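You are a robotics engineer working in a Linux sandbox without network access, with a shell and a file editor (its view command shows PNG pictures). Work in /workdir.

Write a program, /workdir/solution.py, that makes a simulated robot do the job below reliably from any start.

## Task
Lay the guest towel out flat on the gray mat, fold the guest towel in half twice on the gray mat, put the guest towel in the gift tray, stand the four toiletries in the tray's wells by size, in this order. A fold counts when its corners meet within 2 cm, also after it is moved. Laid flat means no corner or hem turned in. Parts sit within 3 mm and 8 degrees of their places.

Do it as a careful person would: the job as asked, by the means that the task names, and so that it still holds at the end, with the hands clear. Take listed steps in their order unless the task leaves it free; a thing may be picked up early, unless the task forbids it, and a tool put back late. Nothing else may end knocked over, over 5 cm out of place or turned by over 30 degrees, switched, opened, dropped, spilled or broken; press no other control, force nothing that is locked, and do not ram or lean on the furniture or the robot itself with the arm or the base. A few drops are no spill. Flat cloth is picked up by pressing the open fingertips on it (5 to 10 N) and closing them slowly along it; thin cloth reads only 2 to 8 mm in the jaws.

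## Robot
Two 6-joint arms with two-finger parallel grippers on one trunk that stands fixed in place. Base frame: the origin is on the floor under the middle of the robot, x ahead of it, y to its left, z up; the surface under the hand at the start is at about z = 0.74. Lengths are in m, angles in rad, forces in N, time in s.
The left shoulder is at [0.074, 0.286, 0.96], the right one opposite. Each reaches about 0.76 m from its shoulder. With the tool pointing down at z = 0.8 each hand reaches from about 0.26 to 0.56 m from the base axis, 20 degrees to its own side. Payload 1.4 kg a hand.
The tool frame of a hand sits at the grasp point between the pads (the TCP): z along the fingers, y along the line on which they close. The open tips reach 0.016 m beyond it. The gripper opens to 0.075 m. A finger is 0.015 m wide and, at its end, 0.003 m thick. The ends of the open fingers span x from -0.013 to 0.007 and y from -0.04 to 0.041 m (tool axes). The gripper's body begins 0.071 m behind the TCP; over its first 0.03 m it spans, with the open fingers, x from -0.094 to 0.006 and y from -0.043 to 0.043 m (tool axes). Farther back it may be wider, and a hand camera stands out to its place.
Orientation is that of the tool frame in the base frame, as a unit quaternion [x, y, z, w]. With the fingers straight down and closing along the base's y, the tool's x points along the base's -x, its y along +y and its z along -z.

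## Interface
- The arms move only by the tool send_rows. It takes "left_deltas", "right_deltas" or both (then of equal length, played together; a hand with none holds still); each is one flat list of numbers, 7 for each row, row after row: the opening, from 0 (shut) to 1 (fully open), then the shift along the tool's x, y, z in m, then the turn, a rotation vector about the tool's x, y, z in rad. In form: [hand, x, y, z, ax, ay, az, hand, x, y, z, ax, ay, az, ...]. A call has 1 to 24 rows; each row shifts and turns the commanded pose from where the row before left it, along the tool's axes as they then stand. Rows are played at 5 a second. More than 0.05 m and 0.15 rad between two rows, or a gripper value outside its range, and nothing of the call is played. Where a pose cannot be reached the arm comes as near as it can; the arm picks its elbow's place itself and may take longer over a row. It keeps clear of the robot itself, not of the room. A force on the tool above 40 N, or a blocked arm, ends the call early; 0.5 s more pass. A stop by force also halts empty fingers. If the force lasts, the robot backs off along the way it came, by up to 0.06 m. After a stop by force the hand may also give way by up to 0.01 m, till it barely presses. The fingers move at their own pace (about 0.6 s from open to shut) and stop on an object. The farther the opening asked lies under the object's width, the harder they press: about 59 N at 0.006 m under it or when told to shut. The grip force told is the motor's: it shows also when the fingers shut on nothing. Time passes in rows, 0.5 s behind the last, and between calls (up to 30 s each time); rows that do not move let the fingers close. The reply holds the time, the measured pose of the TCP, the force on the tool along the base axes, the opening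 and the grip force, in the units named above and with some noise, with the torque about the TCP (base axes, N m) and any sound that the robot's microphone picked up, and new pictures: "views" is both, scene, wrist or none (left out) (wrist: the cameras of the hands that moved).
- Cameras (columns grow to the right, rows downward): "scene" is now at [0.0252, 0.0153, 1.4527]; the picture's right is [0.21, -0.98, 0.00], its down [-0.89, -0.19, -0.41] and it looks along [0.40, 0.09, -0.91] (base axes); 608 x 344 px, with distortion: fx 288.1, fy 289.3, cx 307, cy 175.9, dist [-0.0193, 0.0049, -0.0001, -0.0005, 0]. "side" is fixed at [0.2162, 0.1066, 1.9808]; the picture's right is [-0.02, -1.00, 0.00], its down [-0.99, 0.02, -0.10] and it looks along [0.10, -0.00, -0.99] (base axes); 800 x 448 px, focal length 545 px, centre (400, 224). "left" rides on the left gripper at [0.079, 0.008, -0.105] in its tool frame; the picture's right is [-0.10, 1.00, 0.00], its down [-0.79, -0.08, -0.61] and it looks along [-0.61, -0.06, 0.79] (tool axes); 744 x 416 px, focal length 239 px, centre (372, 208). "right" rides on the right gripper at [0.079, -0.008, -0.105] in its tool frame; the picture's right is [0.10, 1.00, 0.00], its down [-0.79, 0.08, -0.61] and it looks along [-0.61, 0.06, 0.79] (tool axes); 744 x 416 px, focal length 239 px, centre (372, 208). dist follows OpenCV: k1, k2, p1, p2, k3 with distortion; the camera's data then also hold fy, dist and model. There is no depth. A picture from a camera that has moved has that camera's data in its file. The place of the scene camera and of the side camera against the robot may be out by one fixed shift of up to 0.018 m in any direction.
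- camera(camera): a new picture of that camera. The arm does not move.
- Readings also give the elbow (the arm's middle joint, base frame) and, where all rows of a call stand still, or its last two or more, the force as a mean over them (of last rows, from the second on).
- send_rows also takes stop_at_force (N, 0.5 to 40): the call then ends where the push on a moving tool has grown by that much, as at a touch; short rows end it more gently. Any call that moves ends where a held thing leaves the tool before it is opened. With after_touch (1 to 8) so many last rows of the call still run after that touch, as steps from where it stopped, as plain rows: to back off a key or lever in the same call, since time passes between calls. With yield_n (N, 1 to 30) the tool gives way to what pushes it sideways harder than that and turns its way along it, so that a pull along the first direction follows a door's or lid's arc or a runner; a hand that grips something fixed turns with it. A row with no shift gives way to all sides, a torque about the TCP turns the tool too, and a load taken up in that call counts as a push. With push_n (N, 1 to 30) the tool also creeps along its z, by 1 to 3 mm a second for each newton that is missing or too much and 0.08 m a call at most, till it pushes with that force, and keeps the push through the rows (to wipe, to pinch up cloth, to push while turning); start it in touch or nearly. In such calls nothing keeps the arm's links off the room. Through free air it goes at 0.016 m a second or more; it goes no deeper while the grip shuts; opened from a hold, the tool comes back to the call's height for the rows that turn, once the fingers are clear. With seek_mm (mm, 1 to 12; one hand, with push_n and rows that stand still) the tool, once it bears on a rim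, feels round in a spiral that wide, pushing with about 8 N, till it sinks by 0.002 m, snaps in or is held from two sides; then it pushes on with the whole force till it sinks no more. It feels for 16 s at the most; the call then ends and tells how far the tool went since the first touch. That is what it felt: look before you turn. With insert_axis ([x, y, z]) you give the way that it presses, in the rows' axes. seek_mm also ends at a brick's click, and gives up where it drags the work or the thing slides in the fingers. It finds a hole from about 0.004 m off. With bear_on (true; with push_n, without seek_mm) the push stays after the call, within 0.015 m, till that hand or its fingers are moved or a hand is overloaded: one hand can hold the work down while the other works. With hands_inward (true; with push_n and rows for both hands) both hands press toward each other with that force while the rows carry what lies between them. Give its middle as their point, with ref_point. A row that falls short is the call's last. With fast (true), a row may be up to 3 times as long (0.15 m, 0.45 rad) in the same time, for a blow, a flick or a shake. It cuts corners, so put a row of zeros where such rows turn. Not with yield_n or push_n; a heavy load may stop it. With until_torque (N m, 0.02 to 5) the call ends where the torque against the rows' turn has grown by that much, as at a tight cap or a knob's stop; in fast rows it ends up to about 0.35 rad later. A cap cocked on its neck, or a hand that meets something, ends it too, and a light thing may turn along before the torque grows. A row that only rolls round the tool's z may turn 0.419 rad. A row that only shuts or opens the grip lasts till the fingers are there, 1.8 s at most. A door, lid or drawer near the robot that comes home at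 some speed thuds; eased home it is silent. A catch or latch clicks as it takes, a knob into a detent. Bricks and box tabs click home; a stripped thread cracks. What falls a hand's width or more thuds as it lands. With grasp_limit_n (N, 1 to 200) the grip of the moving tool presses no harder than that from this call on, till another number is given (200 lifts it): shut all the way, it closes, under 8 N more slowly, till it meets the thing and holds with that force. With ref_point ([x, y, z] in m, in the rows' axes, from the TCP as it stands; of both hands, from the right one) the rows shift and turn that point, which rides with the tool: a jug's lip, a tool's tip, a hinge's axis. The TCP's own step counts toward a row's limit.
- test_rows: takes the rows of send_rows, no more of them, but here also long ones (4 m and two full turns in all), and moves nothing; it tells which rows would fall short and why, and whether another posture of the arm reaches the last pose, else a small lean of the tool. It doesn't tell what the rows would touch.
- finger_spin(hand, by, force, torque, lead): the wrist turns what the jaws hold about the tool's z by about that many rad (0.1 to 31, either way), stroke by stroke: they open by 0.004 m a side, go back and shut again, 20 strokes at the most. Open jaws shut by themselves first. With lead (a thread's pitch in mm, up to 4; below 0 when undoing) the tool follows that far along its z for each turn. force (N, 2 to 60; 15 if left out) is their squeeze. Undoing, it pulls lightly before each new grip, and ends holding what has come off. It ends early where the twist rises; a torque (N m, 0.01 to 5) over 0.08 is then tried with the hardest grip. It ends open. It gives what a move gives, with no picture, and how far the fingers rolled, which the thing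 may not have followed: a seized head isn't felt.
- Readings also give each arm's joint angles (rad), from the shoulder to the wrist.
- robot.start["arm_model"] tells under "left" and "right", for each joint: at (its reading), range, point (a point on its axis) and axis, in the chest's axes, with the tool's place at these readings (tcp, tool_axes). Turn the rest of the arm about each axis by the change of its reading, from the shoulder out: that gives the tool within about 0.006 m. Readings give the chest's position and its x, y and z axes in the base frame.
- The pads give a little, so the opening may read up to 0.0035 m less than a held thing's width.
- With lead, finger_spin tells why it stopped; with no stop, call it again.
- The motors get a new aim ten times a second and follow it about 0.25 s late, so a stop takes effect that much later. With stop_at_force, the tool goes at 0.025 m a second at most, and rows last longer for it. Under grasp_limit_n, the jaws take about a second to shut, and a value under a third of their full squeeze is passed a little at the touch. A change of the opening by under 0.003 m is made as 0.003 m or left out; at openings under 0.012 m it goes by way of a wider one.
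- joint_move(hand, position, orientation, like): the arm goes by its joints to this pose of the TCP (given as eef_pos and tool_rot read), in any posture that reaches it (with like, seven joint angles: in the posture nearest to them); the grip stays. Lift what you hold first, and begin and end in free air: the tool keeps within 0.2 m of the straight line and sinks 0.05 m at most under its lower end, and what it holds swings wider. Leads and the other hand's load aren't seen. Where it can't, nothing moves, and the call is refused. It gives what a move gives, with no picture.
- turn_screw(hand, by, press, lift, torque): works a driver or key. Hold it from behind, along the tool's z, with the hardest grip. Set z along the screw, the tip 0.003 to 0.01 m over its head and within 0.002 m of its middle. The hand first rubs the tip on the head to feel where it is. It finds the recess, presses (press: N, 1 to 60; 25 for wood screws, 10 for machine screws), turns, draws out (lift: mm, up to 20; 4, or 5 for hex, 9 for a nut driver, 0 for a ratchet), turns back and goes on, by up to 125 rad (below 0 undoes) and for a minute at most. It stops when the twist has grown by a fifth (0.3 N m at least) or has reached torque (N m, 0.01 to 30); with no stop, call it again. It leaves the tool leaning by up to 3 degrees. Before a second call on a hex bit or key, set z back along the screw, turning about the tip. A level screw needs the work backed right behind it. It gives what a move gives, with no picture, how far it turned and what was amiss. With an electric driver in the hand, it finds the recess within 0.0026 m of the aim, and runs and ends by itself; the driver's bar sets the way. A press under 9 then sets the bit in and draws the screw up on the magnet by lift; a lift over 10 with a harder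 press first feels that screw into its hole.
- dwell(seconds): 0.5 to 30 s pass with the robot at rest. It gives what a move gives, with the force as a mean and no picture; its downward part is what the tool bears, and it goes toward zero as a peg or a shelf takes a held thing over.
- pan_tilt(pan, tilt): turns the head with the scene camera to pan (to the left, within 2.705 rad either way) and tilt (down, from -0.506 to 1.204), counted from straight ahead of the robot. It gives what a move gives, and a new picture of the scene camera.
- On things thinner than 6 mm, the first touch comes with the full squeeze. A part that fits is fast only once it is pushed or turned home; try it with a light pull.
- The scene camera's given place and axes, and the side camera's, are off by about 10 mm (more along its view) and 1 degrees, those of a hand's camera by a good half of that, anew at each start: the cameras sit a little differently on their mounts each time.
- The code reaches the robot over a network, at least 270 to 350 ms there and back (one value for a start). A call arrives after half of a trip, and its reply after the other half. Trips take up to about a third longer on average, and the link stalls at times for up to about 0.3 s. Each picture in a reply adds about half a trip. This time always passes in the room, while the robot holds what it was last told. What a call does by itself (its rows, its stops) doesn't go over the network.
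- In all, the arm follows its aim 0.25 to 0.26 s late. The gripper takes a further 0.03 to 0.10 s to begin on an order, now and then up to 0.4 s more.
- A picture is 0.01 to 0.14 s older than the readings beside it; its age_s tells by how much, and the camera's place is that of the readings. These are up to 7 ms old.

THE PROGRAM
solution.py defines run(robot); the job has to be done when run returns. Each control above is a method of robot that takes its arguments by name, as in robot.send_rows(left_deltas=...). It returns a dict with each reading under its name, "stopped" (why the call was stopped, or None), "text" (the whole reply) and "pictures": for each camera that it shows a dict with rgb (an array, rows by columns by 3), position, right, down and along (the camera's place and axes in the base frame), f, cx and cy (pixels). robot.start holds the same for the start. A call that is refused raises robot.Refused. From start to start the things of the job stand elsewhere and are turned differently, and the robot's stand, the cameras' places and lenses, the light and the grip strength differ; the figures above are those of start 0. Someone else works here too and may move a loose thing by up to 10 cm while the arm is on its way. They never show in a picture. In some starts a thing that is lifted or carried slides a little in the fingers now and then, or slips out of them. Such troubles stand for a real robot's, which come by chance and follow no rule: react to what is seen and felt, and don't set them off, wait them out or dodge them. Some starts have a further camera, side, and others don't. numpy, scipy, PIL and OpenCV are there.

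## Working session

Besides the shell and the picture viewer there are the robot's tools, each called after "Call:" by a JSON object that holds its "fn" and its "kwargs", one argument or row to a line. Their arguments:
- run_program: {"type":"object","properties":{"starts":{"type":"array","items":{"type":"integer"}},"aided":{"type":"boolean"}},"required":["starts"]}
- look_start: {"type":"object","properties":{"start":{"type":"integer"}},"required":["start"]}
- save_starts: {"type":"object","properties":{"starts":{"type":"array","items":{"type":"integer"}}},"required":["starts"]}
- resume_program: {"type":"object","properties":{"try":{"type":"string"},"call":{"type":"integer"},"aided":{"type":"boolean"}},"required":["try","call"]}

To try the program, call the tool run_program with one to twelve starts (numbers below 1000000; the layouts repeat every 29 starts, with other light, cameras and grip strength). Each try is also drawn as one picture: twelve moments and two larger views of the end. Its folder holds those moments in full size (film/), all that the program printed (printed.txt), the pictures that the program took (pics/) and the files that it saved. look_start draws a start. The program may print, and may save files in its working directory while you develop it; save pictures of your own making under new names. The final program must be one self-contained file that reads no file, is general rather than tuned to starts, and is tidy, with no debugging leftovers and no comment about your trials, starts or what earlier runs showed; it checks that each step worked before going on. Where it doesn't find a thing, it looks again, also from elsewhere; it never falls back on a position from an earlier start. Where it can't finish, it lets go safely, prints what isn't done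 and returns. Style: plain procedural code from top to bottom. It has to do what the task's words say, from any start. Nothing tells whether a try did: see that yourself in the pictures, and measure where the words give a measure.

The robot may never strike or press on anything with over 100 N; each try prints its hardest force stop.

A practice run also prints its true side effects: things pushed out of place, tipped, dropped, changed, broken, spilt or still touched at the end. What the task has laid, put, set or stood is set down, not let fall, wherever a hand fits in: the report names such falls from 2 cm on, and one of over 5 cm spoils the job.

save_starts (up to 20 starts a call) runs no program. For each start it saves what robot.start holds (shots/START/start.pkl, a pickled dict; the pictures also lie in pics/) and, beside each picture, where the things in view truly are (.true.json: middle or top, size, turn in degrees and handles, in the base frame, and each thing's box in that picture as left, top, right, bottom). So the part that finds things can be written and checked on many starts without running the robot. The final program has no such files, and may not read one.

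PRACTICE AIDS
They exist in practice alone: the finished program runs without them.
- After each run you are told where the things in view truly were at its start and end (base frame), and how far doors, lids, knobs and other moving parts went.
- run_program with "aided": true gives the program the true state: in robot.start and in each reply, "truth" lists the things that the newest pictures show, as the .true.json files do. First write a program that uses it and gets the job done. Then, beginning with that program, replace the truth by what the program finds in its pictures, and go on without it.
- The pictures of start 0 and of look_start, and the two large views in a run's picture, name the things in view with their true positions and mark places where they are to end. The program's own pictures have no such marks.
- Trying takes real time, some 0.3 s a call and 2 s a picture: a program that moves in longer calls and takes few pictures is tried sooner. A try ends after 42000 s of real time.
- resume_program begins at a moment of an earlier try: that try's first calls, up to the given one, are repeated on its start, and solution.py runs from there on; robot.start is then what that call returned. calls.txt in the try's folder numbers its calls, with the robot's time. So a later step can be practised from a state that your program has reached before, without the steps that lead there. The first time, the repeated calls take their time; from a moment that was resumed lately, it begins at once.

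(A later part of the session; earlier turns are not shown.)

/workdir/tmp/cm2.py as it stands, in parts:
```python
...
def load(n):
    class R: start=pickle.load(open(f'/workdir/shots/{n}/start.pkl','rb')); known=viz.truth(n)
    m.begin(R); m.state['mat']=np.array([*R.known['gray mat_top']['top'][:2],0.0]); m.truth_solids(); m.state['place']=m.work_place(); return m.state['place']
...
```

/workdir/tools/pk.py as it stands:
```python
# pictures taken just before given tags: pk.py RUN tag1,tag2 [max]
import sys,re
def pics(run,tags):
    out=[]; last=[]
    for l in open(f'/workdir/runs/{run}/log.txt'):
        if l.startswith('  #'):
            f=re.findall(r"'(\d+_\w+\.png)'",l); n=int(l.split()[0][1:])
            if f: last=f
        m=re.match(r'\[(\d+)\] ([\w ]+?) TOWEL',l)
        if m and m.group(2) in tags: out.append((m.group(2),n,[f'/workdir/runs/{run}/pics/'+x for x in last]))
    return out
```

```bash
cd /workdir && cat src/j_things.py src/k_wells.py
```

```text
# ---------------------------------------------------------------- seeing the toiletries

# the body's radius and length; the cap's radius and lower end; the whole height; how deep the fingertips reach down;
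# how high the foot's rounded edge shows
TOILETRIES = {"pot": (0.0253, 0.035, 0.0255, 0.035, 0.046, 0.022, 0.001),
              "tube": (0.0185, 0.049, 0.0175, 0.0515, 0.058, 0.028, 0.0),
              "vial": (0.0142, 0.043, 0.0108, 0.0525, 0.07, 0.04, 0.002),
              "balm": (0.0108, 0.044, 0.011, 0.045, 0.065, 0.03, 0.001)}


def own_colour(view, name):
    """How much each pixel looks like this toiletry's telling colour: gold, teal, dark red or pink."""
    red, yellow = view["red"], view["yellow"]
    if name == "pot":
        return ramp(yellow - red, 0.2, 0.42)
    if name == "tube":
        return ramp(-red, 0.06, 0.18)
    reddish = ramp(red - yellow, 0.18, 0.42) * ramp(red + 0.5 * yellow, 0.08, 0.24)
    return reddish * ramp(red, 0.75, 0.55) if name == "balm" else reddish


def upright(axis):
    """Axes whose z is this axis."""
    return Rotation.align_vectors([axis], [UP])[0].as_matrix()


def thing_outline(name, eye):
    """Points and tangents of the edges that a toiletry shows to an eye, all in its own frame."""
    radius, shoulder, cap, neck, height, _, heel = TOILETRIES[name]
    parts, points, tangents = ((radius, heel, shoulder), (cap, neck, height)), [], []
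    for r, z in ((radius, heel), (cap, neck), (cap, height)):
        out = ray(np.arange(0, 2 * np.pi, 0.002 / r))
        points.append(at(out * r, z))
        tangents.append(at(left_of(out), 0.0))
    for r, low, high in parts:
        heights = np.arange(low + 0.001, high, 0.002)
        for side in ray(heading(eye) + np.array([1, -1]) * np.arccos(min(r / length(eye[:2]), 1))):
            points.append(at(np.tile(side * r, (len(heights), 1)), heights))
            tangents.append(np.tile(UP, (len(heights), 1)))
    points, tangents = np.vstack(points), np.vstack(tangents)
    sight = points[:, None] + unit(eye - points)[:, None] * np.arange(1, 40)[:, None] * 0.0015
    hidden = sum((length(sight[..., :2]) < r - 0.0003) & (sight[..., 2] > low) & (sight[..., 2] < high) for r, low, high in parts)
    return points[~hidden.any(1)], tangents[~hidden.any(1)]


def grain(layers, faint):
    """The edges in layers of a picture as two maps: the cosine and the sine of twice their direction."""
    dx, dy = (np.dstack([cv2.Sobel(layer, cv2.CV_32F, *order) / 8 for layer in layers]) for order in ((1, 0), (0, 1)))
    strength = length(np.dstack([dx, dy])) + 1e-6
    ridge = (strength / cv2.dilate(strength, np.ones((5, 5), np.uint8))) ** 2
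    return np.dstack([(dy ** 2 - dx ** 2).sum(2), -2 * (dx * dy).sum(2)]) * (ridge / strength / np.hypot(strength, faint))[..., None]


def fit_thing(view, name, foot, axes, spread):
    """A toiletry's foot and axes as a picture tells, and how well its outline then lies on edges.

    The spread is that of its middle along its own axes, and of its tilts about the first two."""
    edges = grain([view["light"], 2 * view["red"], 2 * view["yellow"]], 0.04)
    edges += 0.6 * grain([cv2.GaussianBlur(own_colour(view, name), (0, 0), 0.8)], 0.15)
    half, chance = UP * TOILETRIES[name][4] / 2, np.random.default_rng(0)
    mean, shape = np.zeros(5), np.diag(spread) * 1.3
    for count, blur in zip([5000, 2000] + [400] * 8, np.geomspace(2.0, 0.6, 10)):
        tried = mean + chance.normal(size=(count, 5)) @ shape.T * (np.arange(count) > 0)[:, None]
        turned = axes @ Rotation.from_rotvec(tried[:, 2:] @ np.eye(3, k=-1)).as_matrix()
        feet = foot + (tried[:, :3] + half) @ axes.T - turned @ half
        points, tangents = thing_outline(name, (view["p"] - feet[0]) @ turned[0])
        pixels = project(view, feet[:, None] + points @ turned.transpose(0, 2, 1))
        run = project(view, feet[0] + (points + tangents * 1e-3) @ turned[0].T) - pixels[0]
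        twice = ray(2 * np.arctan2(run[:, 1], run[:, 0])) * length(run)[:, None] / length(run).sum()
        soft = cv2.GaussianBlur(edges, (0, 0), blur) * np.hypot(blur, 1)
        agrees = sum(sample(soft[..., k], pixels) @ twice[:, k] for k in range(2))
        best = tried[np.argsort(0.012 * ((tried / spread) ** 2).sum(1) - agrees)[:30]]
        mean, shape = best[:5].mean(0), np.linalg.cholesky(1.3 * np.cov(best.T) + 0.05 * shape @ shape.T)
    return feet[0], turned[0], agrees[0]


def ground(xy):
    """The height of what a toiletry would rest on at this place."""
    return max([MAT_TOP] + [top for name, (pose, half, _, top) in state["solids"].items()
                            if name not in TOILETRIES and box_distance(in_frame(xy, pose), half) < 0])


def thing_pixels(view, name, foot, axes):
    """The pixels that show a toiletry's body, and those that show its cap."""
    radius, _, top_radius, neck, height = TOILETRIES[name][:5]
    ring = ray(np.arange(16) * np.pi / 8)
    body, cap = (covered(view, foot + np.vstack([at(ring * r, a), at(ring * r, b)]) @ axes.T)
                 for r, a, b in ((radius, 0.0, neck), (top_radius, neck, height)))
    return (body & ~cap, cap) if (view["p"] - foot) @ axes[:, 2] > neck else (body, cap & ~body)


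def find_thing(view, name, middle, size):
    """The foot and axes of a toiletry that stands or lies around a place, or None."""
    radius, height = TOILETRIES[name][::4]
    own = (own_colour(view, name) * ~view["hidden"]).astype(np.float32)
    grid = plan_grid(0.004, middle - size, middle + size)
    blobs = ndimage.gaussian_filter(sample(own, project(view, at(grid, RIM))), 2)
    peaks = (blobs == ndimage.maximum_filter(blobs, 11)) & (blobs > 0.05)
    best = 0.4, None
    for spot in grid[peaks][np.argsort(-blobs[peaks])[:3]]:
        pixel = project(view, at(spot, RIM))
        reach = int(0.06 * view["f"][0] / max((at(spot, RIM) - view["p"]) @ view["R"][:, 2], 0.08))

        def patch(image, times):
            return cv2.getRectSubPix(image.astype(np.float32), (2 * times * reach + 1,) * 2, tuple(np.round(pixel)))
        layers = [patch(image, 2) for image in (own, own, view["light"])]
        for axis in (UP, *at(ray(np.arange(24) * np.pi / 12), 0.0)):
            axes, level = upright(axis), ground(spot) + (height / 2 if axis[2] else radius)
            centre = on_level(view, np.round(pixel), level)
            body, cap = (patch(part, 1) > 0.5 for part in thing_pixels(view, name, centre - axis * height / 2, axes))
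            coloured = {"pot": cap, "balm": body | cap}.get(name, body)
            contrast = (share(cap) - share(body)) * min(cap.sum(), body.sum(), 1)
            inside, around, shade = (cv2.filter2D(layer, -1, weights.astype(np.float32))[reach:-reach, reach:-reach]
                                     for layer, weights in zip(layers, (coloured, grown(body | cap, reach // 3), contrast)))
            fits = inside / (0.3 * coloured.sum() + 0.7 * around + 1)
            score = fits * (1 + 0.4 * np.clip(shade, -1, 1)) * (1 + 0.15 * axis[2])
            if score.max() > best[0]:
                shift = np.array(np.unravel_index(score.argmax(), score.shape))[::-1] - reach
                best = score.max(), (on_level(view, np.round(pixel) + shift, level) - axis * height / 2, axes)
    state['score']=best[0]
    return best[1]


def note_thing(name, foot, axes):
    """Keep a toiletry's pose, and the room that it takes."""
    radius, height = TOILETRIES[name][::4]
    axis = axes[:, 2]
    middle, flat = foot + axis * height / 2, length(axis[:2])
    state["things"][name] = foot, axes
    state["solids"][name] = (np.append(middle[:2], heading(axis)), np.array([height / 2 * flat, 0.0]), radius,
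                             middle[2] + height / 2 * abs(axis[2]) + radius * flat)


def without_things(view, names):
    """The picture with these toiletries blanked out."""
    parts = [part for name in names for part in thing_pixels(view, name, *state["things"][name])]
    return {**view, "hidden": view["hidden"] | grown(np.any(parts, 0), 2)} if parts else view


# ---------------------------------------------------------------- standing the toiletries in their wells

SPINS = np.arange(24) * np.pi / 12
GRIP_FORCE = 40.0
NUDGES = np.array([[0, 0], [1, 0], [-1, 0], [0, 1], [0, -1]]) * 0.002


def note_tray(pose):
    state["tray"] = pose
    state["solids"].update(tray_solids(pose))
    if "towel" in state["solids"]:
        state["solids"]["towel"] = np.append(from_frame(COMPARTMENT, pose), pose[2]), np.array([0.06, 0.09]), 0.0, 0.795


def well(name, tray=None):
    return at(from_frame([WELL_LINE, WELLS[name][0]], state["tray"] if tray is None else tray), FLOOR)


def without_load(view):
    """The picture with the towel and the toiletries blanked out."""
    return without_things({**view, "hidden": view["hidden"] | grown(cloth(view) > 0.5, 2)}, state["things"])


def other_views():
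    """Pictures of the table from the head and then from the hands, each taken only when it is asked for."""
    park(HANDS)
    yield look("scene")
    for pan in (-0.3, 0.8):
        view = seen("scene", state["robot"].pan_tilt(pan=pan, tilt=1.1))
        state["robot"].pan_tilt(pan=0.3, tilt=1.1)
        yield view
    for hand, x, y in (("right", 0.36, -0.28), ("right", 0.33, -0.05), ("left", 0.33, 0.1), ("left", 0.36, 0.45)):
        travel({hand: ([x, y, 0.97], (bearing(hand, [x, y]), 0.0, 0.3))}, JAW, "wrist")
        view = seen(hand)
        park([hand])
        yield view


def shows(view, name, foot, axes):
    """Whether a picture has a toiletry's colour where it would be at this pose."""
    body, cap = thing_pixels(view, name, foot, axes)
    return own_colour(view, name)[grown(body | cap, 2)].sum() > 0.25 * (cap if name == "pot" else body).sum() > 1


def take_stock(stood):
    """Note anew where the tray and the toiletries are; returns those of the stood ones that are still in their wells."""
    known, tray = {}, None
    for view in other_views():
        if tray is None:
            tray = tray_near(without_load(view))
            if tray is not None and (length(tray - state["tray"]) > 0.03 or length(tray[:2] - state["tray"][:2]) > 0.008):
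                note_tray(tray)
        for name in [name for name in ("pot", "tube", "balm", "vial") if name not in known]:
            pose = (well(name), np.eye(3)) if name in stood else state["things"].get(name)
            if pose is None or not shows(view, name, *pose):
                pose = find_thing(without_things(view, known), name, state["mat"][:2], 0.7)
            if pose is not None:
                known[name] = pose
                note_thing(name, *pose)
        if tray is not None and len(known) == len(TOILETRIES):
            break
    state["things"] = known
    log("stock", tray, [(name, off_truth(name, *pose)) for name, pose in known.items()])
    return {name for name in stood if name in known and length(known[name][0][:2] - well(name)[:2]) < 0.02}


def tray_near(view):
    """The tray's pose in a picture: near where it was last seen, else anywhere; None if it doesn't show."""
    pose, counts = fit_tray(view, state["tray"], (6, 4, 3, 2))
    return pose if counts[1] > max(0.5 * counts[0], 40) else find_tray(view)


def grasp_pose(name, foot, axes, spin, lean):
    """The fingertips' middle and the hand's axes for a grasp across a toiletry's upper part."""
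    R = axes @ grip_axes(np.stack(np.broadcast_arrays(spin, 0.0, lean), -1))
    return foot + axes[:, 2] * (TOILETRIES[name][4] - TOILETRIES[name][5] + 0.006) + R[..., 2] * 0.006, R


def best_spin(hand, name, foot, axes, lean, spare):
    """The turn about a toiletry's axis that leaves arm, hand and camera the most room, and a cost that is above 10 if none does."""
    tips, R = grasp_pose(name, foot, axes, SPINS, lean)
    places = tips - R[..., 2] * TIP
    points = hand_points(hand, min(2 * TOILETRIES[name][0] + spare, JAW))
    margin = np.minimum(*(reach_margin(hand, places + UP * z, R) for z in (-0.005, 0.06)))
    room = clearance(places[:, None] + points @ R.transpose(0, 2, 1), [name]).min(1)
    low = foot + UP * 0.013 + unit(at(R[..., 0], 0.0)) * TOILETRIES[name][0]
    sight = low + np.linspace(0.1, 0.6, 8)[:, None, None] * (places + R @ [0.079, 0.0, -0.105] - low)
    cost = ramp(-margin, -0.4, 0) + 1.5 * ramp(-room, -0.012, 0) + 0.8 * ramp(-clearance(sight, [name]).min(0), -0.01, 0)
    cost += 0.1 * np.abs(joint_angles(hand, places, R)[0][:, 5]) + 10 * (margin < 0.08) + 10 * (room < -0.002)
    return SPINS[cost.argmin()], cost.min() + ramp(length(foot[:2] - arm_base(hand)), 0.4, 0.7)


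def plan_move(name):
    """The hand and its lean that serve best to take a toiletry to its well, or to a bare place if it lies, and that place."""
    foot, axes = state["things"][name]
    lying = axes[2, 2] < 0.5
    plans = []
    for hand in HANDS:
        for lean in (-0.9, -0.8, 0.8, 0.9, 1.0, 1.1) if lying else np.arange(-8, 10) * 0.1:
            cost = best_spin(hand, name, foot, axes, lean, 0.018)[1] + abs(lean - 0.1) + 3 * (lying and lean < 0)
            plans += [(cost + best_spin(hand, name, goal, np.eye(3), lean, 0.012)[1] + 2 * length(goal - foot), hand, lean, goal)
                      for goal in (free_spots(name) if lying else [well(name)])]
    plan = min(plans, key=lambda plan: plan[0])
    log("plan", name, plan)
    return plan[1:]


def free_spots(name):
    """Bare, level places near a toiletry, where it can be stood."""
    spots = plan_grid(0.02, (0.24, -0.25), (0.45, 0.45)).reshape(-1, 2)
    level = box_distance(in_frame(spots, state["mat"]), MAT) < -0.03
    for other, (pose, half, rounding, _) in state["solids"].items():
        beside = box_distance(in_frame(spots, pose), half) - rounding
        level &= np.abs(beside) > 0.03 if other == "board" else (beside > 0.045) | (other == name)
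    nearest = np.argsort(length(spots[level] - state["things"][name][0][:2]))
    return [at(spot, ground(spot)) for spot in spots[level][nearest[:40:4]]]


def close_look(hand, name):
    """Find a toiletry anew in the hand's newest picture; returns whether it is there."""
    view = seen(hand)
    others = {"vial", "balm"} & set(state["things"]) - {name}
    found = find_thing(without_things(view, others), name, state["things"][name][0][:2], 0.13)
    guesses = [pose for pose in (found, state["things"][name]) if pose is not None and shows(view, name, *pose)]
    if not guesses:
        return False
    foot, axes, agrees = max((fit_thing(view, name, *pose, np.array([0.005] * 3 + [0.12 if pose[1][2, 2] < 0.5 else 0.01] * 2))
                              for pose in guesses), key=lambda fit: fit[2])
    if agrees < 0.55:
        leaning = fit_thing(view, name, *guesses[0], np.array([0.007] * 3 + [0.22] * 2))
        foot, axes, agrees = leaning if leaning[2] > agrees + 0.2 else (foot, axes, agrees)
    if axes[2, 2] < 0.5 and name == "balm":
        ends = foot + np.array([np.linspace(0.004, 0.016, 9), np.linspace(0.049, 0.061, 9)])[..., None] * axes[:, 2]
        pinkness = np.median(sample(view["red"] - view["yellow"], project(view, ends)), 1)
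        if pinkness[0] > pinkness[1]:
            foot, axes = foot + axes[:, 2] * TOILETRIES[name][4], axes * [-1, 1, -1]
        log("pink", pinkness, axes[:, 2])
    log("close", name, round(state["score"], 2), len(guesses), round(agrees, 2), off_truth(name, foot, axes))
    if agrees > 0.4:
        note_thing(name, foot, axes)
    return agrees > 0.4


def approach(name):
    """Bring an open hand over a toiletry by sight; returns the hand, where it is to go and the pose for the grasp, or None."""
    plan = None
    for _ in range(6):
        before, height = state["things"][name], 0.012 if plan else 0.045
        hand, lean, goal = plan = plan or plan_move(name)
        tip, R = grasp_pose(name, *before, best_spin(hand, name, *before, lean, 0.018)[0], lean)
        park([other for other in HANDS if other != hand])
        there = travel({hand: (tip + UP * (TOILETRIES[name][5] + height), grip_angles(R))}, JAW, "wrist")
        if not there or not close_look(hand, name):
            return None
        foot, axes = state["things"][name]
        moved = length(foot - before[0]) + 0.03 * length(axes[:, 2] - before[1][:, 2])
        if moved > 0.03 or best_spin(hand, name, foot, axes, lean, 0.018)[1] > 10:
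            plan = None
        elif height < 0.02 and moved < 0.014:
            return hand, goal, tip_step(*grasp_pose(name, foot, axes, heading(-(axes.T @ R)[:, 0]), lean))[:2]
    return None


def pick(hand, name, p, R):
    """Grasp a toiletry at a pose; returns its foot and axes in the tool frame, or None."""
    width, over = 2 * TOILETRIES[name][0], measured(hand)[0][2] - p[2]
    correct({hand: (p + UP * over, R)})
    if not move({hand: [step(jaw=min(width + 0.018, JAW)), step(state["aim"][hand][0] - UP * over, rows=5), step(rows=2)]}):
        return None
    settle({hand: (p, R)}, 0.003, 1)
    move({hand: [step(jaw=0.0), step(rows=2)]}, grasp_limit_n=GRIP_FORCE, views="wrist")
    log("gripped", grip_width(hand), state["reply"][hand + "_finger_force"], measured(hand)[0] - p)
    (p, R), (foot, axes) = measured(hand), state["things"][name]
    pitch = np.arctan2(*(R.T @ axes)[::2, 2])
    return (R.T @ (foot - p) * [1, 0, 1], turn([0, pitch, 0]), 0.0) if abs(grip_width(hand) - width) < 0.007 else None


def in_hand(hand, name, held):
    """The held toiletry's foot and axes in the tool frame and their agreement with the hand's newest picture, or None."""
    view = seen(hand)
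    p, R = view["tool"]
    fit = fit_thing(view, name, p + R @ held[0], R @ held[1], np.array([0.003, 0.001, 0.003, 0.01, 0.02]))
    if fit[2] < max(0.8 * held[2], 0.4):
        slid = max((fit_thing(view, name, p + R @ held[0] - UP * drop, R @ held[1], np.array([0.008, 0.001, 0.008, 0.02, 0.2]))
                    for drop in (0.0, 0.022)), key=lambda fit: fit[2])
        log("slid", fit[2], slid[2])
        fit = slid if slid[2] > fit[2] + 0.12 else fit
    foot, axes, agrees = fit
    log("held", name, R.T @ (foot - p), R.T @ axes[:, 2], round(agrees, 2), off_truth(name, foot, axes))
    state["things"][name] = foot, axes
    return (R.T @ (foot - p), R.T @ axes, agrees) if agrees > 0.35 and grip_width(hand) > TOILETRIES[name][0] else None


def standing_pose(hand, held, foot):
    """The tool's pose, near its present one, that stands what it holds upright with its foot at a place."""
    R = measured(hand)[1]
    R = upright(R @ held[1][:, 2]).T @ R
    return foot - R @ held[0], R


def held_lean(held):
    return np.arctan2(-held[1][0, 2], -held[1][2, 2])


def bring(hand, name, held, goal):
    """Lift a held toiletry and carry it, with room under it to slide a little in the fingers, until it hangs over a place."""
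    lean = held_lean(held)
    R = grip_axes([best_spin(hand, name, goal, np.eye(3), lean, 0.012)[0], 0.0, lean])
    tip = goal + UP * 0.055 + R @ (UP * TIP - held[0])
    ring = held[0] + at(ray(SPINS[::2]) * TOILETRIES[name][0], 0.0) @ held[1].T
    points = np.vstack([ring, ring - held[1][:, 2] * 0.036, hand_points(hand, 2 * TOILETRIES[name][0])])
    start, first, last = aimed_tip(hand) + UP * 0.03, aimed_angles(hand), unwound(hand, tip, grip_angles(R))
    count = 4 + int(max(length(tip - start) / 0.025, length(last - first) / 0.15))
    places, angles = sweep(hand, start, tip, count), np.linspace(first, last, count + 1)
    lifts = np.arange(16) * 0.008
    needed = []
    for place, wish in zip(places, angles):
        p, R = air_step(hand, place, wish)[:2]
        around = p + points @ R.T + np.array([[0, 0, 0], [1, 1, 0], [1, -1, 0], [-1, 1, 0], [-1, -1, 0]])[:, None] * 0.004
        free = clearance(around + lifts[:, None, None, None] * UP, [name]).min((1, 2)) > 0.006
        needed.append(lifts[free.argmax() if free.any() else -1])
    places[:, 2] += ndimage.maximum_filter1d(needed, 5)
    log("bring", places[:, 2].max(), count)
    path = [tip_step(start, state["aim"][hand][1], rows=2)] + [air_step(hand, place, wish) for place, wish in zip(places, angles)]
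    return move({hand: path + [air_step(hand, tip, last, rows=2), step(rows=3)]}, 0.04, "wrist")


def well_in_view(hand, name):
    """Where the hand's newest picture shows the bottom of a toiletry's well, or None."""
    view = without_load(seen(hand))

    def sight(x):
        return nudged(view, np.array([x[4], x[5], 0, 0, 0, -x[3]])), tray_edges(x[:3], view["p"])
    for guess in (lambda: state["tray"], lambda: find_tray(view)):
        pose = guess()
        if pose is not None:
            x, counts = fit_outlines([(sight, range(6))], np.append(pose, [0, 0, 0]), [0.015, 0.015, 0.05, 0.005, 0.012, 0.012], (16, 11, 8, 5, 3, 2))
            log("tray", x - np.append(state["tray"], [0, 0, 0]), counts)
            if counts[0, 1] > max(0.6 * counts[0, 0], 30):
                note_tray(x[:3])
                fitted = sight(x)[0]
                return view["p"] + view["R"] @ fitted["R"].T @ (well(name) - fitted["p"])
    return None


def set_upright(hand, name, held, spot=None):
    """Carry the held toiletry to its well, or to a bare spot, line it up by sight and press it down; returns whether it is down."""
    misses, pushes = 0, 0
    if not bring(hand, name, held, well(name) if spot is None else spot):
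        return False
    for _ in range(20):
        held = in_hand(hand, name, held)
        bottom = held and (well_in_view(hand, name) if spot is None else spot)
        if bottom is None or pushes == len(NUDGES):
            return False
        p, R = measured(hand)
        foot, tilt = p + R @ held[0], np.arccos(min((R @ held[1])[2, 2], 1))
        off = foot - bottom - at(from_frame(NUDGES[pushes], np.array([0, 0, heading(R[:, 0])])), STRIP_TOP - FLOOR + 0.006)
        slack = (0.001 if spot is None else 0.004) + 0.0004 * misses
        log("well", off, round(tilt, 2), truth_in_well(name))
        misses += 1
        if length(off[:2]) > 0.025 or tilt > 0.25:
            bring(hand, name, held, bottom)
        elif length(off[:2]) > slack or abs(off[2]) > slack + 0.003 or tilt > 0.035 + 0.004 * misses:
            correct({hand: standing_pose(hand, held, foot - off)}, "wrist", 1.0 if misses < 4 else 0.6)
        else:
            move({hand: [step(rows=12)]}, push_n=6.0, insert_axis=(-state["aim"][hand][1][2]).tolist(), views=DEV_VIEWS)
            p, R = measured(hand)
            log("sunk", p + R @ held[0] - bottom, state["reply"][hand + "_ft_force"], truth_in_well(name))
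            if spot is not None or (p + R @ held[0] - bottom)[2] < 0.005:
                return True
            p = state["aim"][hand][0]
            move({hand: [step(p + UP * 0.022, rows=2), step(p + UP * 0.012, rows=2), step(rows=3)]}, views="wrist")
            misses, pushes = 0, pushes + 1
    return False


def release(hand, name):
    """Open the hand a little, and draw it up."""
    p, jaw = state["aim"][hand][0], min(2 * TOILETRIES[name][0] + 0.014, JAW)
    path = [step(jaw=jaw, rows=3), step(rows=2), step(p + UP * 0.02, rows=2), step(p + UP * 0.06), step(jaw=JAW, rows=3)]
    move({hand: path}, grasp_limit_n=200, views="wrist")


def in_well(hand, name):
    """Whether the hand's newest picture shows a toiletry upright and down in its well."""
    bottom = well_in_view(hand, name)
    if bottom is None:
        return False
    foot, _, agrees = fit_thing(seen(hand), name, bottom + UP * 0.003, np.eye(3), np.array([0.003, 0.003, 0.006, 0.01, 0.01]))
    log("in well", name, foot - bottom, agrees, truth_in_well(name))
    if agrees < 0.45 or length(foot[:2] - bottom[:2]) > 0.006 or foot[2] - bottom[2] > 0.008:
        return False
    note_thing(name, well(name), np.eye(3))
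    return True


def stand_in_well(name):
    """One go at taking a toiletry to its well, or at standing it up if it lies; returns whether it is in its well."""
    plan = approach(name)
    if plan is None:
        return False
    hand, goal, grasp = plan
    if length(state["things"][name][0][:2] - well(name)[:2]) < 0.02 and in_well(hand, name):
        return True
    spot = goal if state["things"][name][1][2, 2] < 0.5 else None
    held = pick(hand, name, *grasp)
    held = held and in_hand(hand, name, held)
    down = held and set_upright(hand, name, held, spot)
    if not down and grip_width(hand) > TOILETRIES[name][0]:
        held = held and in_hand(hand, name, held)
        if held:
            spot = min(free_spots(name), key=lambda spot: best_spin(hand, name, spot, np.eye(3), held_lean(held), 0.012)[1])
        if not held or not set_upright(hand, name, held, spot):
            move({hand: [step(rows=24)]}, push_n=3.0, insert_axis=(-state["aim"][hand][1][2]).tolist())
    release(hand, name)
    if down and spot is None and in_well(hand, name):
        return True
    close_look(hand, name)
    return False


def stand_toiletries():
    """Stand each toiletry in its well, the widest first; returns the names of those that aren't there in the end."""
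    goes, stood = dict.fromkeys(TOILETRIES, 0), set()
    while True:
        stood = take_stock(stood)
        to_do = [name for name in TOILETRIES if name in state["things"] and name not in stood and goes[name] < 6]
        if not to_do:
            return [name for name in TOILETRIES if name not in stood]
        for name in to_do:
            if dev_late(): return to_do
            goes[name] += 1
            if not stand_in_well(name):
                log("AGAIN", name)
                break
            log("DONE", name)
            stood.add(name)
```

```bash
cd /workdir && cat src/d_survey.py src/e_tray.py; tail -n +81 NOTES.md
```

```text
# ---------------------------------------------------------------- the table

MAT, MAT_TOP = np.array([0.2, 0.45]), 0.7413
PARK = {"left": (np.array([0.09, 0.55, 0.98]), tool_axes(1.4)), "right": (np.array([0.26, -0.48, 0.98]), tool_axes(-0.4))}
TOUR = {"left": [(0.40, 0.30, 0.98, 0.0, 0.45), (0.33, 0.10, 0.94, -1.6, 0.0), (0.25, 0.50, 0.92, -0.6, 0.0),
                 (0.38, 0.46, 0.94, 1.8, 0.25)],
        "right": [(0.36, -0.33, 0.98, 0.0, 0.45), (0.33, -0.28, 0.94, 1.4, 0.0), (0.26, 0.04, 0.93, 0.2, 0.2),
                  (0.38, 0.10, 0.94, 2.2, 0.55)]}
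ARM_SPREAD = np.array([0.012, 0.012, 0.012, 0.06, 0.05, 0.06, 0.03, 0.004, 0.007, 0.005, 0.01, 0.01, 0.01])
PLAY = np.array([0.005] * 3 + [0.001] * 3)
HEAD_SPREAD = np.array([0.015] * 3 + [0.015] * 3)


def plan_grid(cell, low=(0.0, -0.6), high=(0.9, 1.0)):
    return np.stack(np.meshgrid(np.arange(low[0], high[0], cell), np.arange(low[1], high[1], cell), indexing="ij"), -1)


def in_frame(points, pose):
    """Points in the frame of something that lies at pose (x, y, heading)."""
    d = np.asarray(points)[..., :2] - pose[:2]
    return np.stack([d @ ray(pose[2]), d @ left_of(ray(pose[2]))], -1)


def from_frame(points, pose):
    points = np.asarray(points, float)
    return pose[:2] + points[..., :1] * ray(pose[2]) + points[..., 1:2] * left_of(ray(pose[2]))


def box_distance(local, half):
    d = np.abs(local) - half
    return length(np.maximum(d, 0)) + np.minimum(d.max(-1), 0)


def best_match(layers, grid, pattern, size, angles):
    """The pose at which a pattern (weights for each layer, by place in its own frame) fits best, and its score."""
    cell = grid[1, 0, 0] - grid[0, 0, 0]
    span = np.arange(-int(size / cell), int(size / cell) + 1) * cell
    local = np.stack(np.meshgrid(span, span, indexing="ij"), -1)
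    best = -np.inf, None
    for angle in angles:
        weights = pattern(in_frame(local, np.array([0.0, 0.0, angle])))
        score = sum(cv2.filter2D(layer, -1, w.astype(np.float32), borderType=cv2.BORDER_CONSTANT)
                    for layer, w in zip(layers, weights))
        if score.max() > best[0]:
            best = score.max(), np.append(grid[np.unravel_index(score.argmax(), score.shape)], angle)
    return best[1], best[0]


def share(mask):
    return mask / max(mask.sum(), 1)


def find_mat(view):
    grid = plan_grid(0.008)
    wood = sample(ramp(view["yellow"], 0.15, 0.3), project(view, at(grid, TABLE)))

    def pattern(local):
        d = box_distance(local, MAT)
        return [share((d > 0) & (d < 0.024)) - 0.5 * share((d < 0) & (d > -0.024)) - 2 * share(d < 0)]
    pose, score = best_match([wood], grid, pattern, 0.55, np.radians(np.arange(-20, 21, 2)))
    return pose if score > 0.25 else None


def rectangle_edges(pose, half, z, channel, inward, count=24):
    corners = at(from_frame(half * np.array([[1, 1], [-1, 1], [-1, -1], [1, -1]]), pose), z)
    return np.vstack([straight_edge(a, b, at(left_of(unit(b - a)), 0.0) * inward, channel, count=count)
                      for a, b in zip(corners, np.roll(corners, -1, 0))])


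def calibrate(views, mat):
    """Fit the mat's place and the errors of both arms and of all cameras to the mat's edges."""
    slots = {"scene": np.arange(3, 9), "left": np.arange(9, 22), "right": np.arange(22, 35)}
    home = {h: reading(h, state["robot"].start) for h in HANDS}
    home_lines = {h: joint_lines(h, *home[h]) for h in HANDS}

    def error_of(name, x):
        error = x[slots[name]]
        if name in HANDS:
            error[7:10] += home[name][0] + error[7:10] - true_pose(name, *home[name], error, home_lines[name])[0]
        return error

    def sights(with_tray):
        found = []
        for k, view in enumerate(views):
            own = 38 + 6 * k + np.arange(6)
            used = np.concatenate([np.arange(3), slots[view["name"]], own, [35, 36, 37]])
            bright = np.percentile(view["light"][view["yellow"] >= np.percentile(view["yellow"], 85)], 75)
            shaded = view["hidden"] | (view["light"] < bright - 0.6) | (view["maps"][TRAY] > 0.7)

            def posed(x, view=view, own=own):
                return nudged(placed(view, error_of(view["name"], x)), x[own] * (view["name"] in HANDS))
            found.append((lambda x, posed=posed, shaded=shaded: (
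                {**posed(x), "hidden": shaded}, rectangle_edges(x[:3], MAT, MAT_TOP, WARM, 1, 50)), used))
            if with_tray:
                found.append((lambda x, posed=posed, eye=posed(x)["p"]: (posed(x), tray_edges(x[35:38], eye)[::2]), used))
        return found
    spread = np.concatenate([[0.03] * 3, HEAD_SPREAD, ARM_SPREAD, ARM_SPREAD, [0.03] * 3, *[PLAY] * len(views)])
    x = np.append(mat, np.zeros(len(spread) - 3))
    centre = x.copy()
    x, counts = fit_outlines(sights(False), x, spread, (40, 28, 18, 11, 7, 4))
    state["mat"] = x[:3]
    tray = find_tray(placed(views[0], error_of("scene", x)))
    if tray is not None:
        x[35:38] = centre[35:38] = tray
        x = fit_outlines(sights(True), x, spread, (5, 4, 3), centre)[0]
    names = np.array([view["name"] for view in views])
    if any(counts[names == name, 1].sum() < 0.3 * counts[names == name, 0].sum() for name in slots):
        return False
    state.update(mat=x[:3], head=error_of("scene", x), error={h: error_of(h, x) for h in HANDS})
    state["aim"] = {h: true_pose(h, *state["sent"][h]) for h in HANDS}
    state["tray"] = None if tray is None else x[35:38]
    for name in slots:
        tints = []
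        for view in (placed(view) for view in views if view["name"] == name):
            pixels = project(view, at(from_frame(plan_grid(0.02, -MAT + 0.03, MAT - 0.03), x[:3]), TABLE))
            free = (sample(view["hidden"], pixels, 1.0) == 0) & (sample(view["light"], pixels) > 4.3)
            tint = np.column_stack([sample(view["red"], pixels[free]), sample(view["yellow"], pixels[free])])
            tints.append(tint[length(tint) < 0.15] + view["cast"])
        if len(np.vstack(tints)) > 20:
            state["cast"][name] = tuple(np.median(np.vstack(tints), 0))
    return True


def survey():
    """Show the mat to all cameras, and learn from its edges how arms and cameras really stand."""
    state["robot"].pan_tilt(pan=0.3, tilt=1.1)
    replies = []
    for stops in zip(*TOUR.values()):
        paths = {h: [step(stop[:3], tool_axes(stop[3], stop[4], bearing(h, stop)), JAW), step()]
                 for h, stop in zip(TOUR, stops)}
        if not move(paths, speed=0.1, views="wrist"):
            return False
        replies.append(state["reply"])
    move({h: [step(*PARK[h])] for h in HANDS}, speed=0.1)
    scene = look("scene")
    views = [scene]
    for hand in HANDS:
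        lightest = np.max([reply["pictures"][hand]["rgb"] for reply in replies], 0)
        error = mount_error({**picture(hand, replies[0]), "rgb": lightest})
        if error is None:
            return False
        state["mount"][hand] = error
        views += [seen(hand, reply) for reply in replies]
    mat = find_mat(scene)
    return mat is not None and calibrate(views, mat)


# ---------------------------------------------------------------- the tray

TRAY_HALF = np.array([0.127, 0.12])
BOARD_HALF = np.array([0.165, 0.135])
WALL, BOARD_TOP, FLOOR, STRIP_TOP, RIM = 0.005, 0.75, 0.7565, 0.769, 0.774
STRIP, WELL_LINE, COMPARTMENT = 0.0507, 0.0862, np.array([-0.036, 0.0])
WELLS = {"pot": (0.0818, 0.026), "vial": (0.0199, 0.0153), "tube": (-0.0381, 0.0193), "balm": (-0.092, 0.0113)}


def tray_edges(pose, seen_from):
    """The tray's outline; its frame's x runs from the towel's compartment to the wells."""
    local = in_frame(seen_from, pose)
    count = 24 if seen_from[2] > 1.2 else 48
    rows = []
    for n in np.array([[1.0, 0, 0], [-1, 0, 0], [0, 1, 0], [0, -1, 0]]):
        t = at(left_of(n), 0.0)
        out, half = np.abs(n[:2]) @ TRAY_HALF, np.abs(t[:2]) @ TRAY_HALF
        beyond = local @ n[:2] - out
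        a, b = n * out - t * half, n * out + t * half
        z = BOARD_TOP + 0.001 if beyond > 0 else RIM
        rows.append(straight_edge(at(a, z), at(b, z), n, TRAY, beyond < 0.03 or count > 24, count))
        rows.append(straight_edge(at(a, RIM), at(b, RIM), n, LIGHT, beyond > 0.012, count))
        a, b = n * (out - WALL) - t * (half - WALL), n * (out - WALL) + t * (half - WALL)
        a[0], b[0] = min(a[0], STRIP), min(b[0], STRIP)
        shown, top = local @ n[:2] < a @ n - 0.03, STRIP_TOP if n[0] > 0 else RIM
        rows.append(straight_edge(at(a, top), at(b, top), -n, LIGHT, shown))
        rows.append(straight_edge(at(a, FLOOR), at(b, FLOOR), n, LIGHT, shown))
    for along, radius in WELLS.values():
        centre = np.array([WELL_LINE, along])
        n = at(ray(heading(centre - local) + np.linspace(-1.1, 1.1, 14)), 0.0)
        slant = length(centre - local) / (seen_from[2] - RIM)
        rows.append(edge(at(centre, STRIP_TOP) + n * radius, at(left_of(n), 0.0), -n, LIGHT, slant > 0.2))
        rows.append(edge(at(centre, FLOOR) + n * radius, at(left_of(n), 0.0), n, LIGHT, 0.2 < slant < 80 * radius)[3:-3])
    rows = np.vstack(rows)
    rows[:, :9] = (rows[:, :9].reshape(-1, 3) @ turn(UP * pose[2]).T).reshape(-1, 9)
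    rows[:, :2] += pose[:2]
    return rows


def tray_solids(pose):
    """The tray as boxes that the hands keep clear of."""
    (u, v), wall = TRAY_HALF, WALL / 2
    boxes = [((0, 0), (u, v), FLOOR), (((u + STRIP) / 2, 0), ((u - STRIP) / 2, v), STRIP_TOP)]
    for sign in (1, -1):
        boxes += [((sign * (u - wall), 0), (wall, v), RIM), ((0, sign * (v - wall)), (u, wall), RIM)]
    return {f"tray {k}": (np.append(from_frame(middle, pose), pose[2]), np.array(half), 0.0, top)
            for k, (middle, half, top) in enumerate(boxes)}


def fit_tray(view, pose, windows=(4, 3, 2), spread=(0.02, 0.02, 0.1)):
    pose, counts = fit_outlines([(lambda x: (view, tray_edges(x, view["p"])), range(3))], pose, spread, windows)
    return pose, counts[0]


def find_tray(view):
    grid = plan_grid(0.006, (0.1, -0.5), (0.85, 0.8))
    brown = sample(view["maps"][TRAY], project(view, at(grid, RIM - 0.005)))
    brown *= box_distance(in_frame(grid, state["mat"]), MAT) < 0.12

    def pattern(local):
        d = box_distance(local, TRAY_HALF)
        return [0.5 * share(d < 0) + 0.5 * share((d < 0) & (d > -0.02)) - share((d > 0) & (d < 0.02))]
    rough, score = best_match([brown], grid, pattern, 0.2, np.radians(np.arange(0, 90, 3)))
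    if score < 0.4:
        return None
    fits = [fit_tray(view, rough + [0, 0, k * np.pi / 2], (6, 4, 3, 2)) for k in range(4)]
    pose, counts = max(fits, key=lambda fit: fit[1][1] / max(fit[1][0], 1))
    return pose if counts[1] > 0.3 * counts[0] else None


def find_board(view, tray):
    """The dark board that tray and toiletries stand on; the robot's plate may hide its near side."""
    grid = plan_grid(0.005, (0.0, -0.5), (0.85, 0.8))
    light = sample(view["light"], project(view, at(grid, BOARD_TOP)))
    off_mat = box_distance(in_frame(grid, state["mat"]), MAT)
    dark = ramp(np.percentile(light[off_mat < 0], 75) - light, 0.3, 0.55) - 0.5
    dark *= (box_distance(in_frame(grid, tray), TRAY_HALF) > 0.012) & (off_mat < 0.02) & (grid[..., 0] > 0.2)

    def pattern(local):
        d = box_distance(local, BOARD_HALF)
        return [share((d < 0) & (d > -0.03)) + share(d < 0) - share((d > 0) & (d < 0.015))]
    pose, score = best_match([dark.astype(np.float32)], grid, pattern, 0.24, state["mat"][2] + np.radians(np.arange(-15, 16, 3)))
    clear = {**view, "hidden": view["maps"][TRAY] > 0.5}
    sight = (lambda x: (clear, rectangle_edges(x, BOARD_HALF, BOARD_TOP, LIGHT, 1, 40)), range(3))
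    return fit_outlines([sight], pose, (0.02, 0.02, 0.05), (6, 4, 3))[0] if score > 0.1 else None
```

```bash
cd /workdir && cat tools/peeks.py tools/pv.py && python3 -c "
import pickle,collections
P=pickle.load(open('tmp/peeks.pkl','rb')); print(len(P), P[0].keys()); print(collections.Counter((p['run'][:3],p['tag']) for p in P))"
```

```text
# peeks.py RUNS : collect the peeks (view + true corners, bottom layer first) -> tmp/peeks.pkl
import sys,re,glob,pickle,numpy as np
sys.path.insert(0,'/workdir/tools')
from env import *
from pk import pics
g={}; load_src('a_base','b_move','c_see','d_survey','e_tray','f_hand','g_towel',g=g)
def collect(runs,tags):
  out=[]
  for r in runs:
    for d in sorted(glob.glob(f'/workdir/runs/{r}_*')):
        run=d.split('/')[-1]; tr=trace(run); by={e['n']:e for e in tr}
        class R: start=full_reply(run,tr[0])
        g['state'].clear(); g['begin'](R)
        last=None; order=None; pose=None
        for l in open(d+'/log.txt'):
            if l.startswith('  #'):
                if '.png' in l: last=int(l.split()[0][1:])
                continue
            m=re.match(r'\[\d+\] packet \[(.*?)\] \[(.*?)\]',l)
            if m: pose=np.array(m[1].split(),float),np.array(m[2].split(),float)
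            m=re.match(r'\[(\d+)\] ([\w ]+?) TOWEL (\[\[.*?\]\])',l)
            if not m: continue
            c=np.array(eval(m[3]))
            if m[2]=='fold1':
                y=np.argsort(c[:,1]); Rr=y[:2][np.argsort(c[y[:2],2])]; L=y[2:][np.argsort(c[y[2:],2])]; order=[L[0],L[1],Rr[1],Rr[0]][::-1]
            if m[2] in tags and last is not None and order is not None:
                e=by[last]; st=by.get(last+1,e)['st']; g['state'].update({a:b for a,b in st.items() if b is not None})
                rep=full_reply(run,e)
                for h in ('left','right'):
                    if h in rep['pictures']:
                        v=g['picture'](h,rep); v['file']=f"{d}/pics/{rep['pictures'][h]['file']}"; del v['rgb']
                        out.append(dict(run=run,t=int(m[1]),tag=m[2],view=v,c=c[order],pose=pose,cast=dict(st['cast']),tray=st['tray'],mat=st['mat'],mount=st['mount']))
  return out
if __name__=='__main__':
    out=collect(sys.argv[1:],('top2','diag2','top4','diag4','end4','side4','hem4'))
    pickle.dump(out,open('/workdir/tmp/peeks.pkl','wb'))
    import collections; print(collections.Counter((p['run'][:3],p['tag']) for p in out))
# pv.py out "filter" first count [cols] : enlarged crops of the peeks around the corner stack, true corners marked
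import sys,pickle,cv2,numpy as np
sys.path.insert(0,'/workdir/tools')
from env import *
g={}; load_src('a_base','b_move','c_see',g=g)
P=pickle.load(open('/workdir/tmp/peeks.pkl','rb'))
def span(c): return np.linalg.norm(c[:,None,:2]-c[:,:2],axis=-1).max()
S=[p for p in P if eval(sys.argv[2],dict(p=p,tag=p['tag'],run=p['run'],span=span(p['c']),tray=p['c'][:,2].min()>0.755))]
print(len(S)); S=S[int(sys.argv[3]):int(sys.argv[3])+int(sys.argv[4])]
ims,labs=[],[]
for p in S:
    rgb=np.array(Image.open(p['view']['file']).convert('RGB')); px=g['project'](p['view'],p['c']); m=px.mean(0)
    k,h=3,50
    im=cv2.warpAffine(rgb,np.array([[k,0,k*(h-m[0])],[0,k,k*(h-m[1])]]),(2*h*k,2*h*k),flags=cv2.INTER_CUBIC)
    for q,col in zip(px,[(255,0,0),(255,255,0),(0,255,0),(0,255,255)]): cv2.circle(im,tuple(np.round(k*(q-m+h)).astype(int)),2,col,-1)
    ims.append(im); labs.append(f"{p['run'][:3]}_{p['run'][9:]} {p['t']} {p['tag']} {100*span(p['c']):.1f}")
montage(ims,sys.argv[1],int(sys.argv[5]) if len(sys.argv)>5 else 6,labels=labs)
353 dict_keys(['run', 't', 'tag', 'view', 'c', 'pose', 'cast', 'tray', 'mat', 'mount'])
Counter({('030', 'top2'): 40, ('027', 'top4'): 34, ('027', 'diag4'): 33, ('027', 'hem4'): 33, ('030', 'top4'): 32, ('030', 'diag4'): 32, ('027', 'end4'): 29, ('028', 'top4'): 25, ('028', 'diag4'): 25, ('029', 'top4'): 25, ('029', 'diag4'): 25, ('027', 'top2'): 20})
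```

```bash
cd /workdir && python3 tools/pv.py tmp/a.png "tag=='top4' and run[:3] in ('029','030') and span<0.05" 0 24 6
```

```text
51
```

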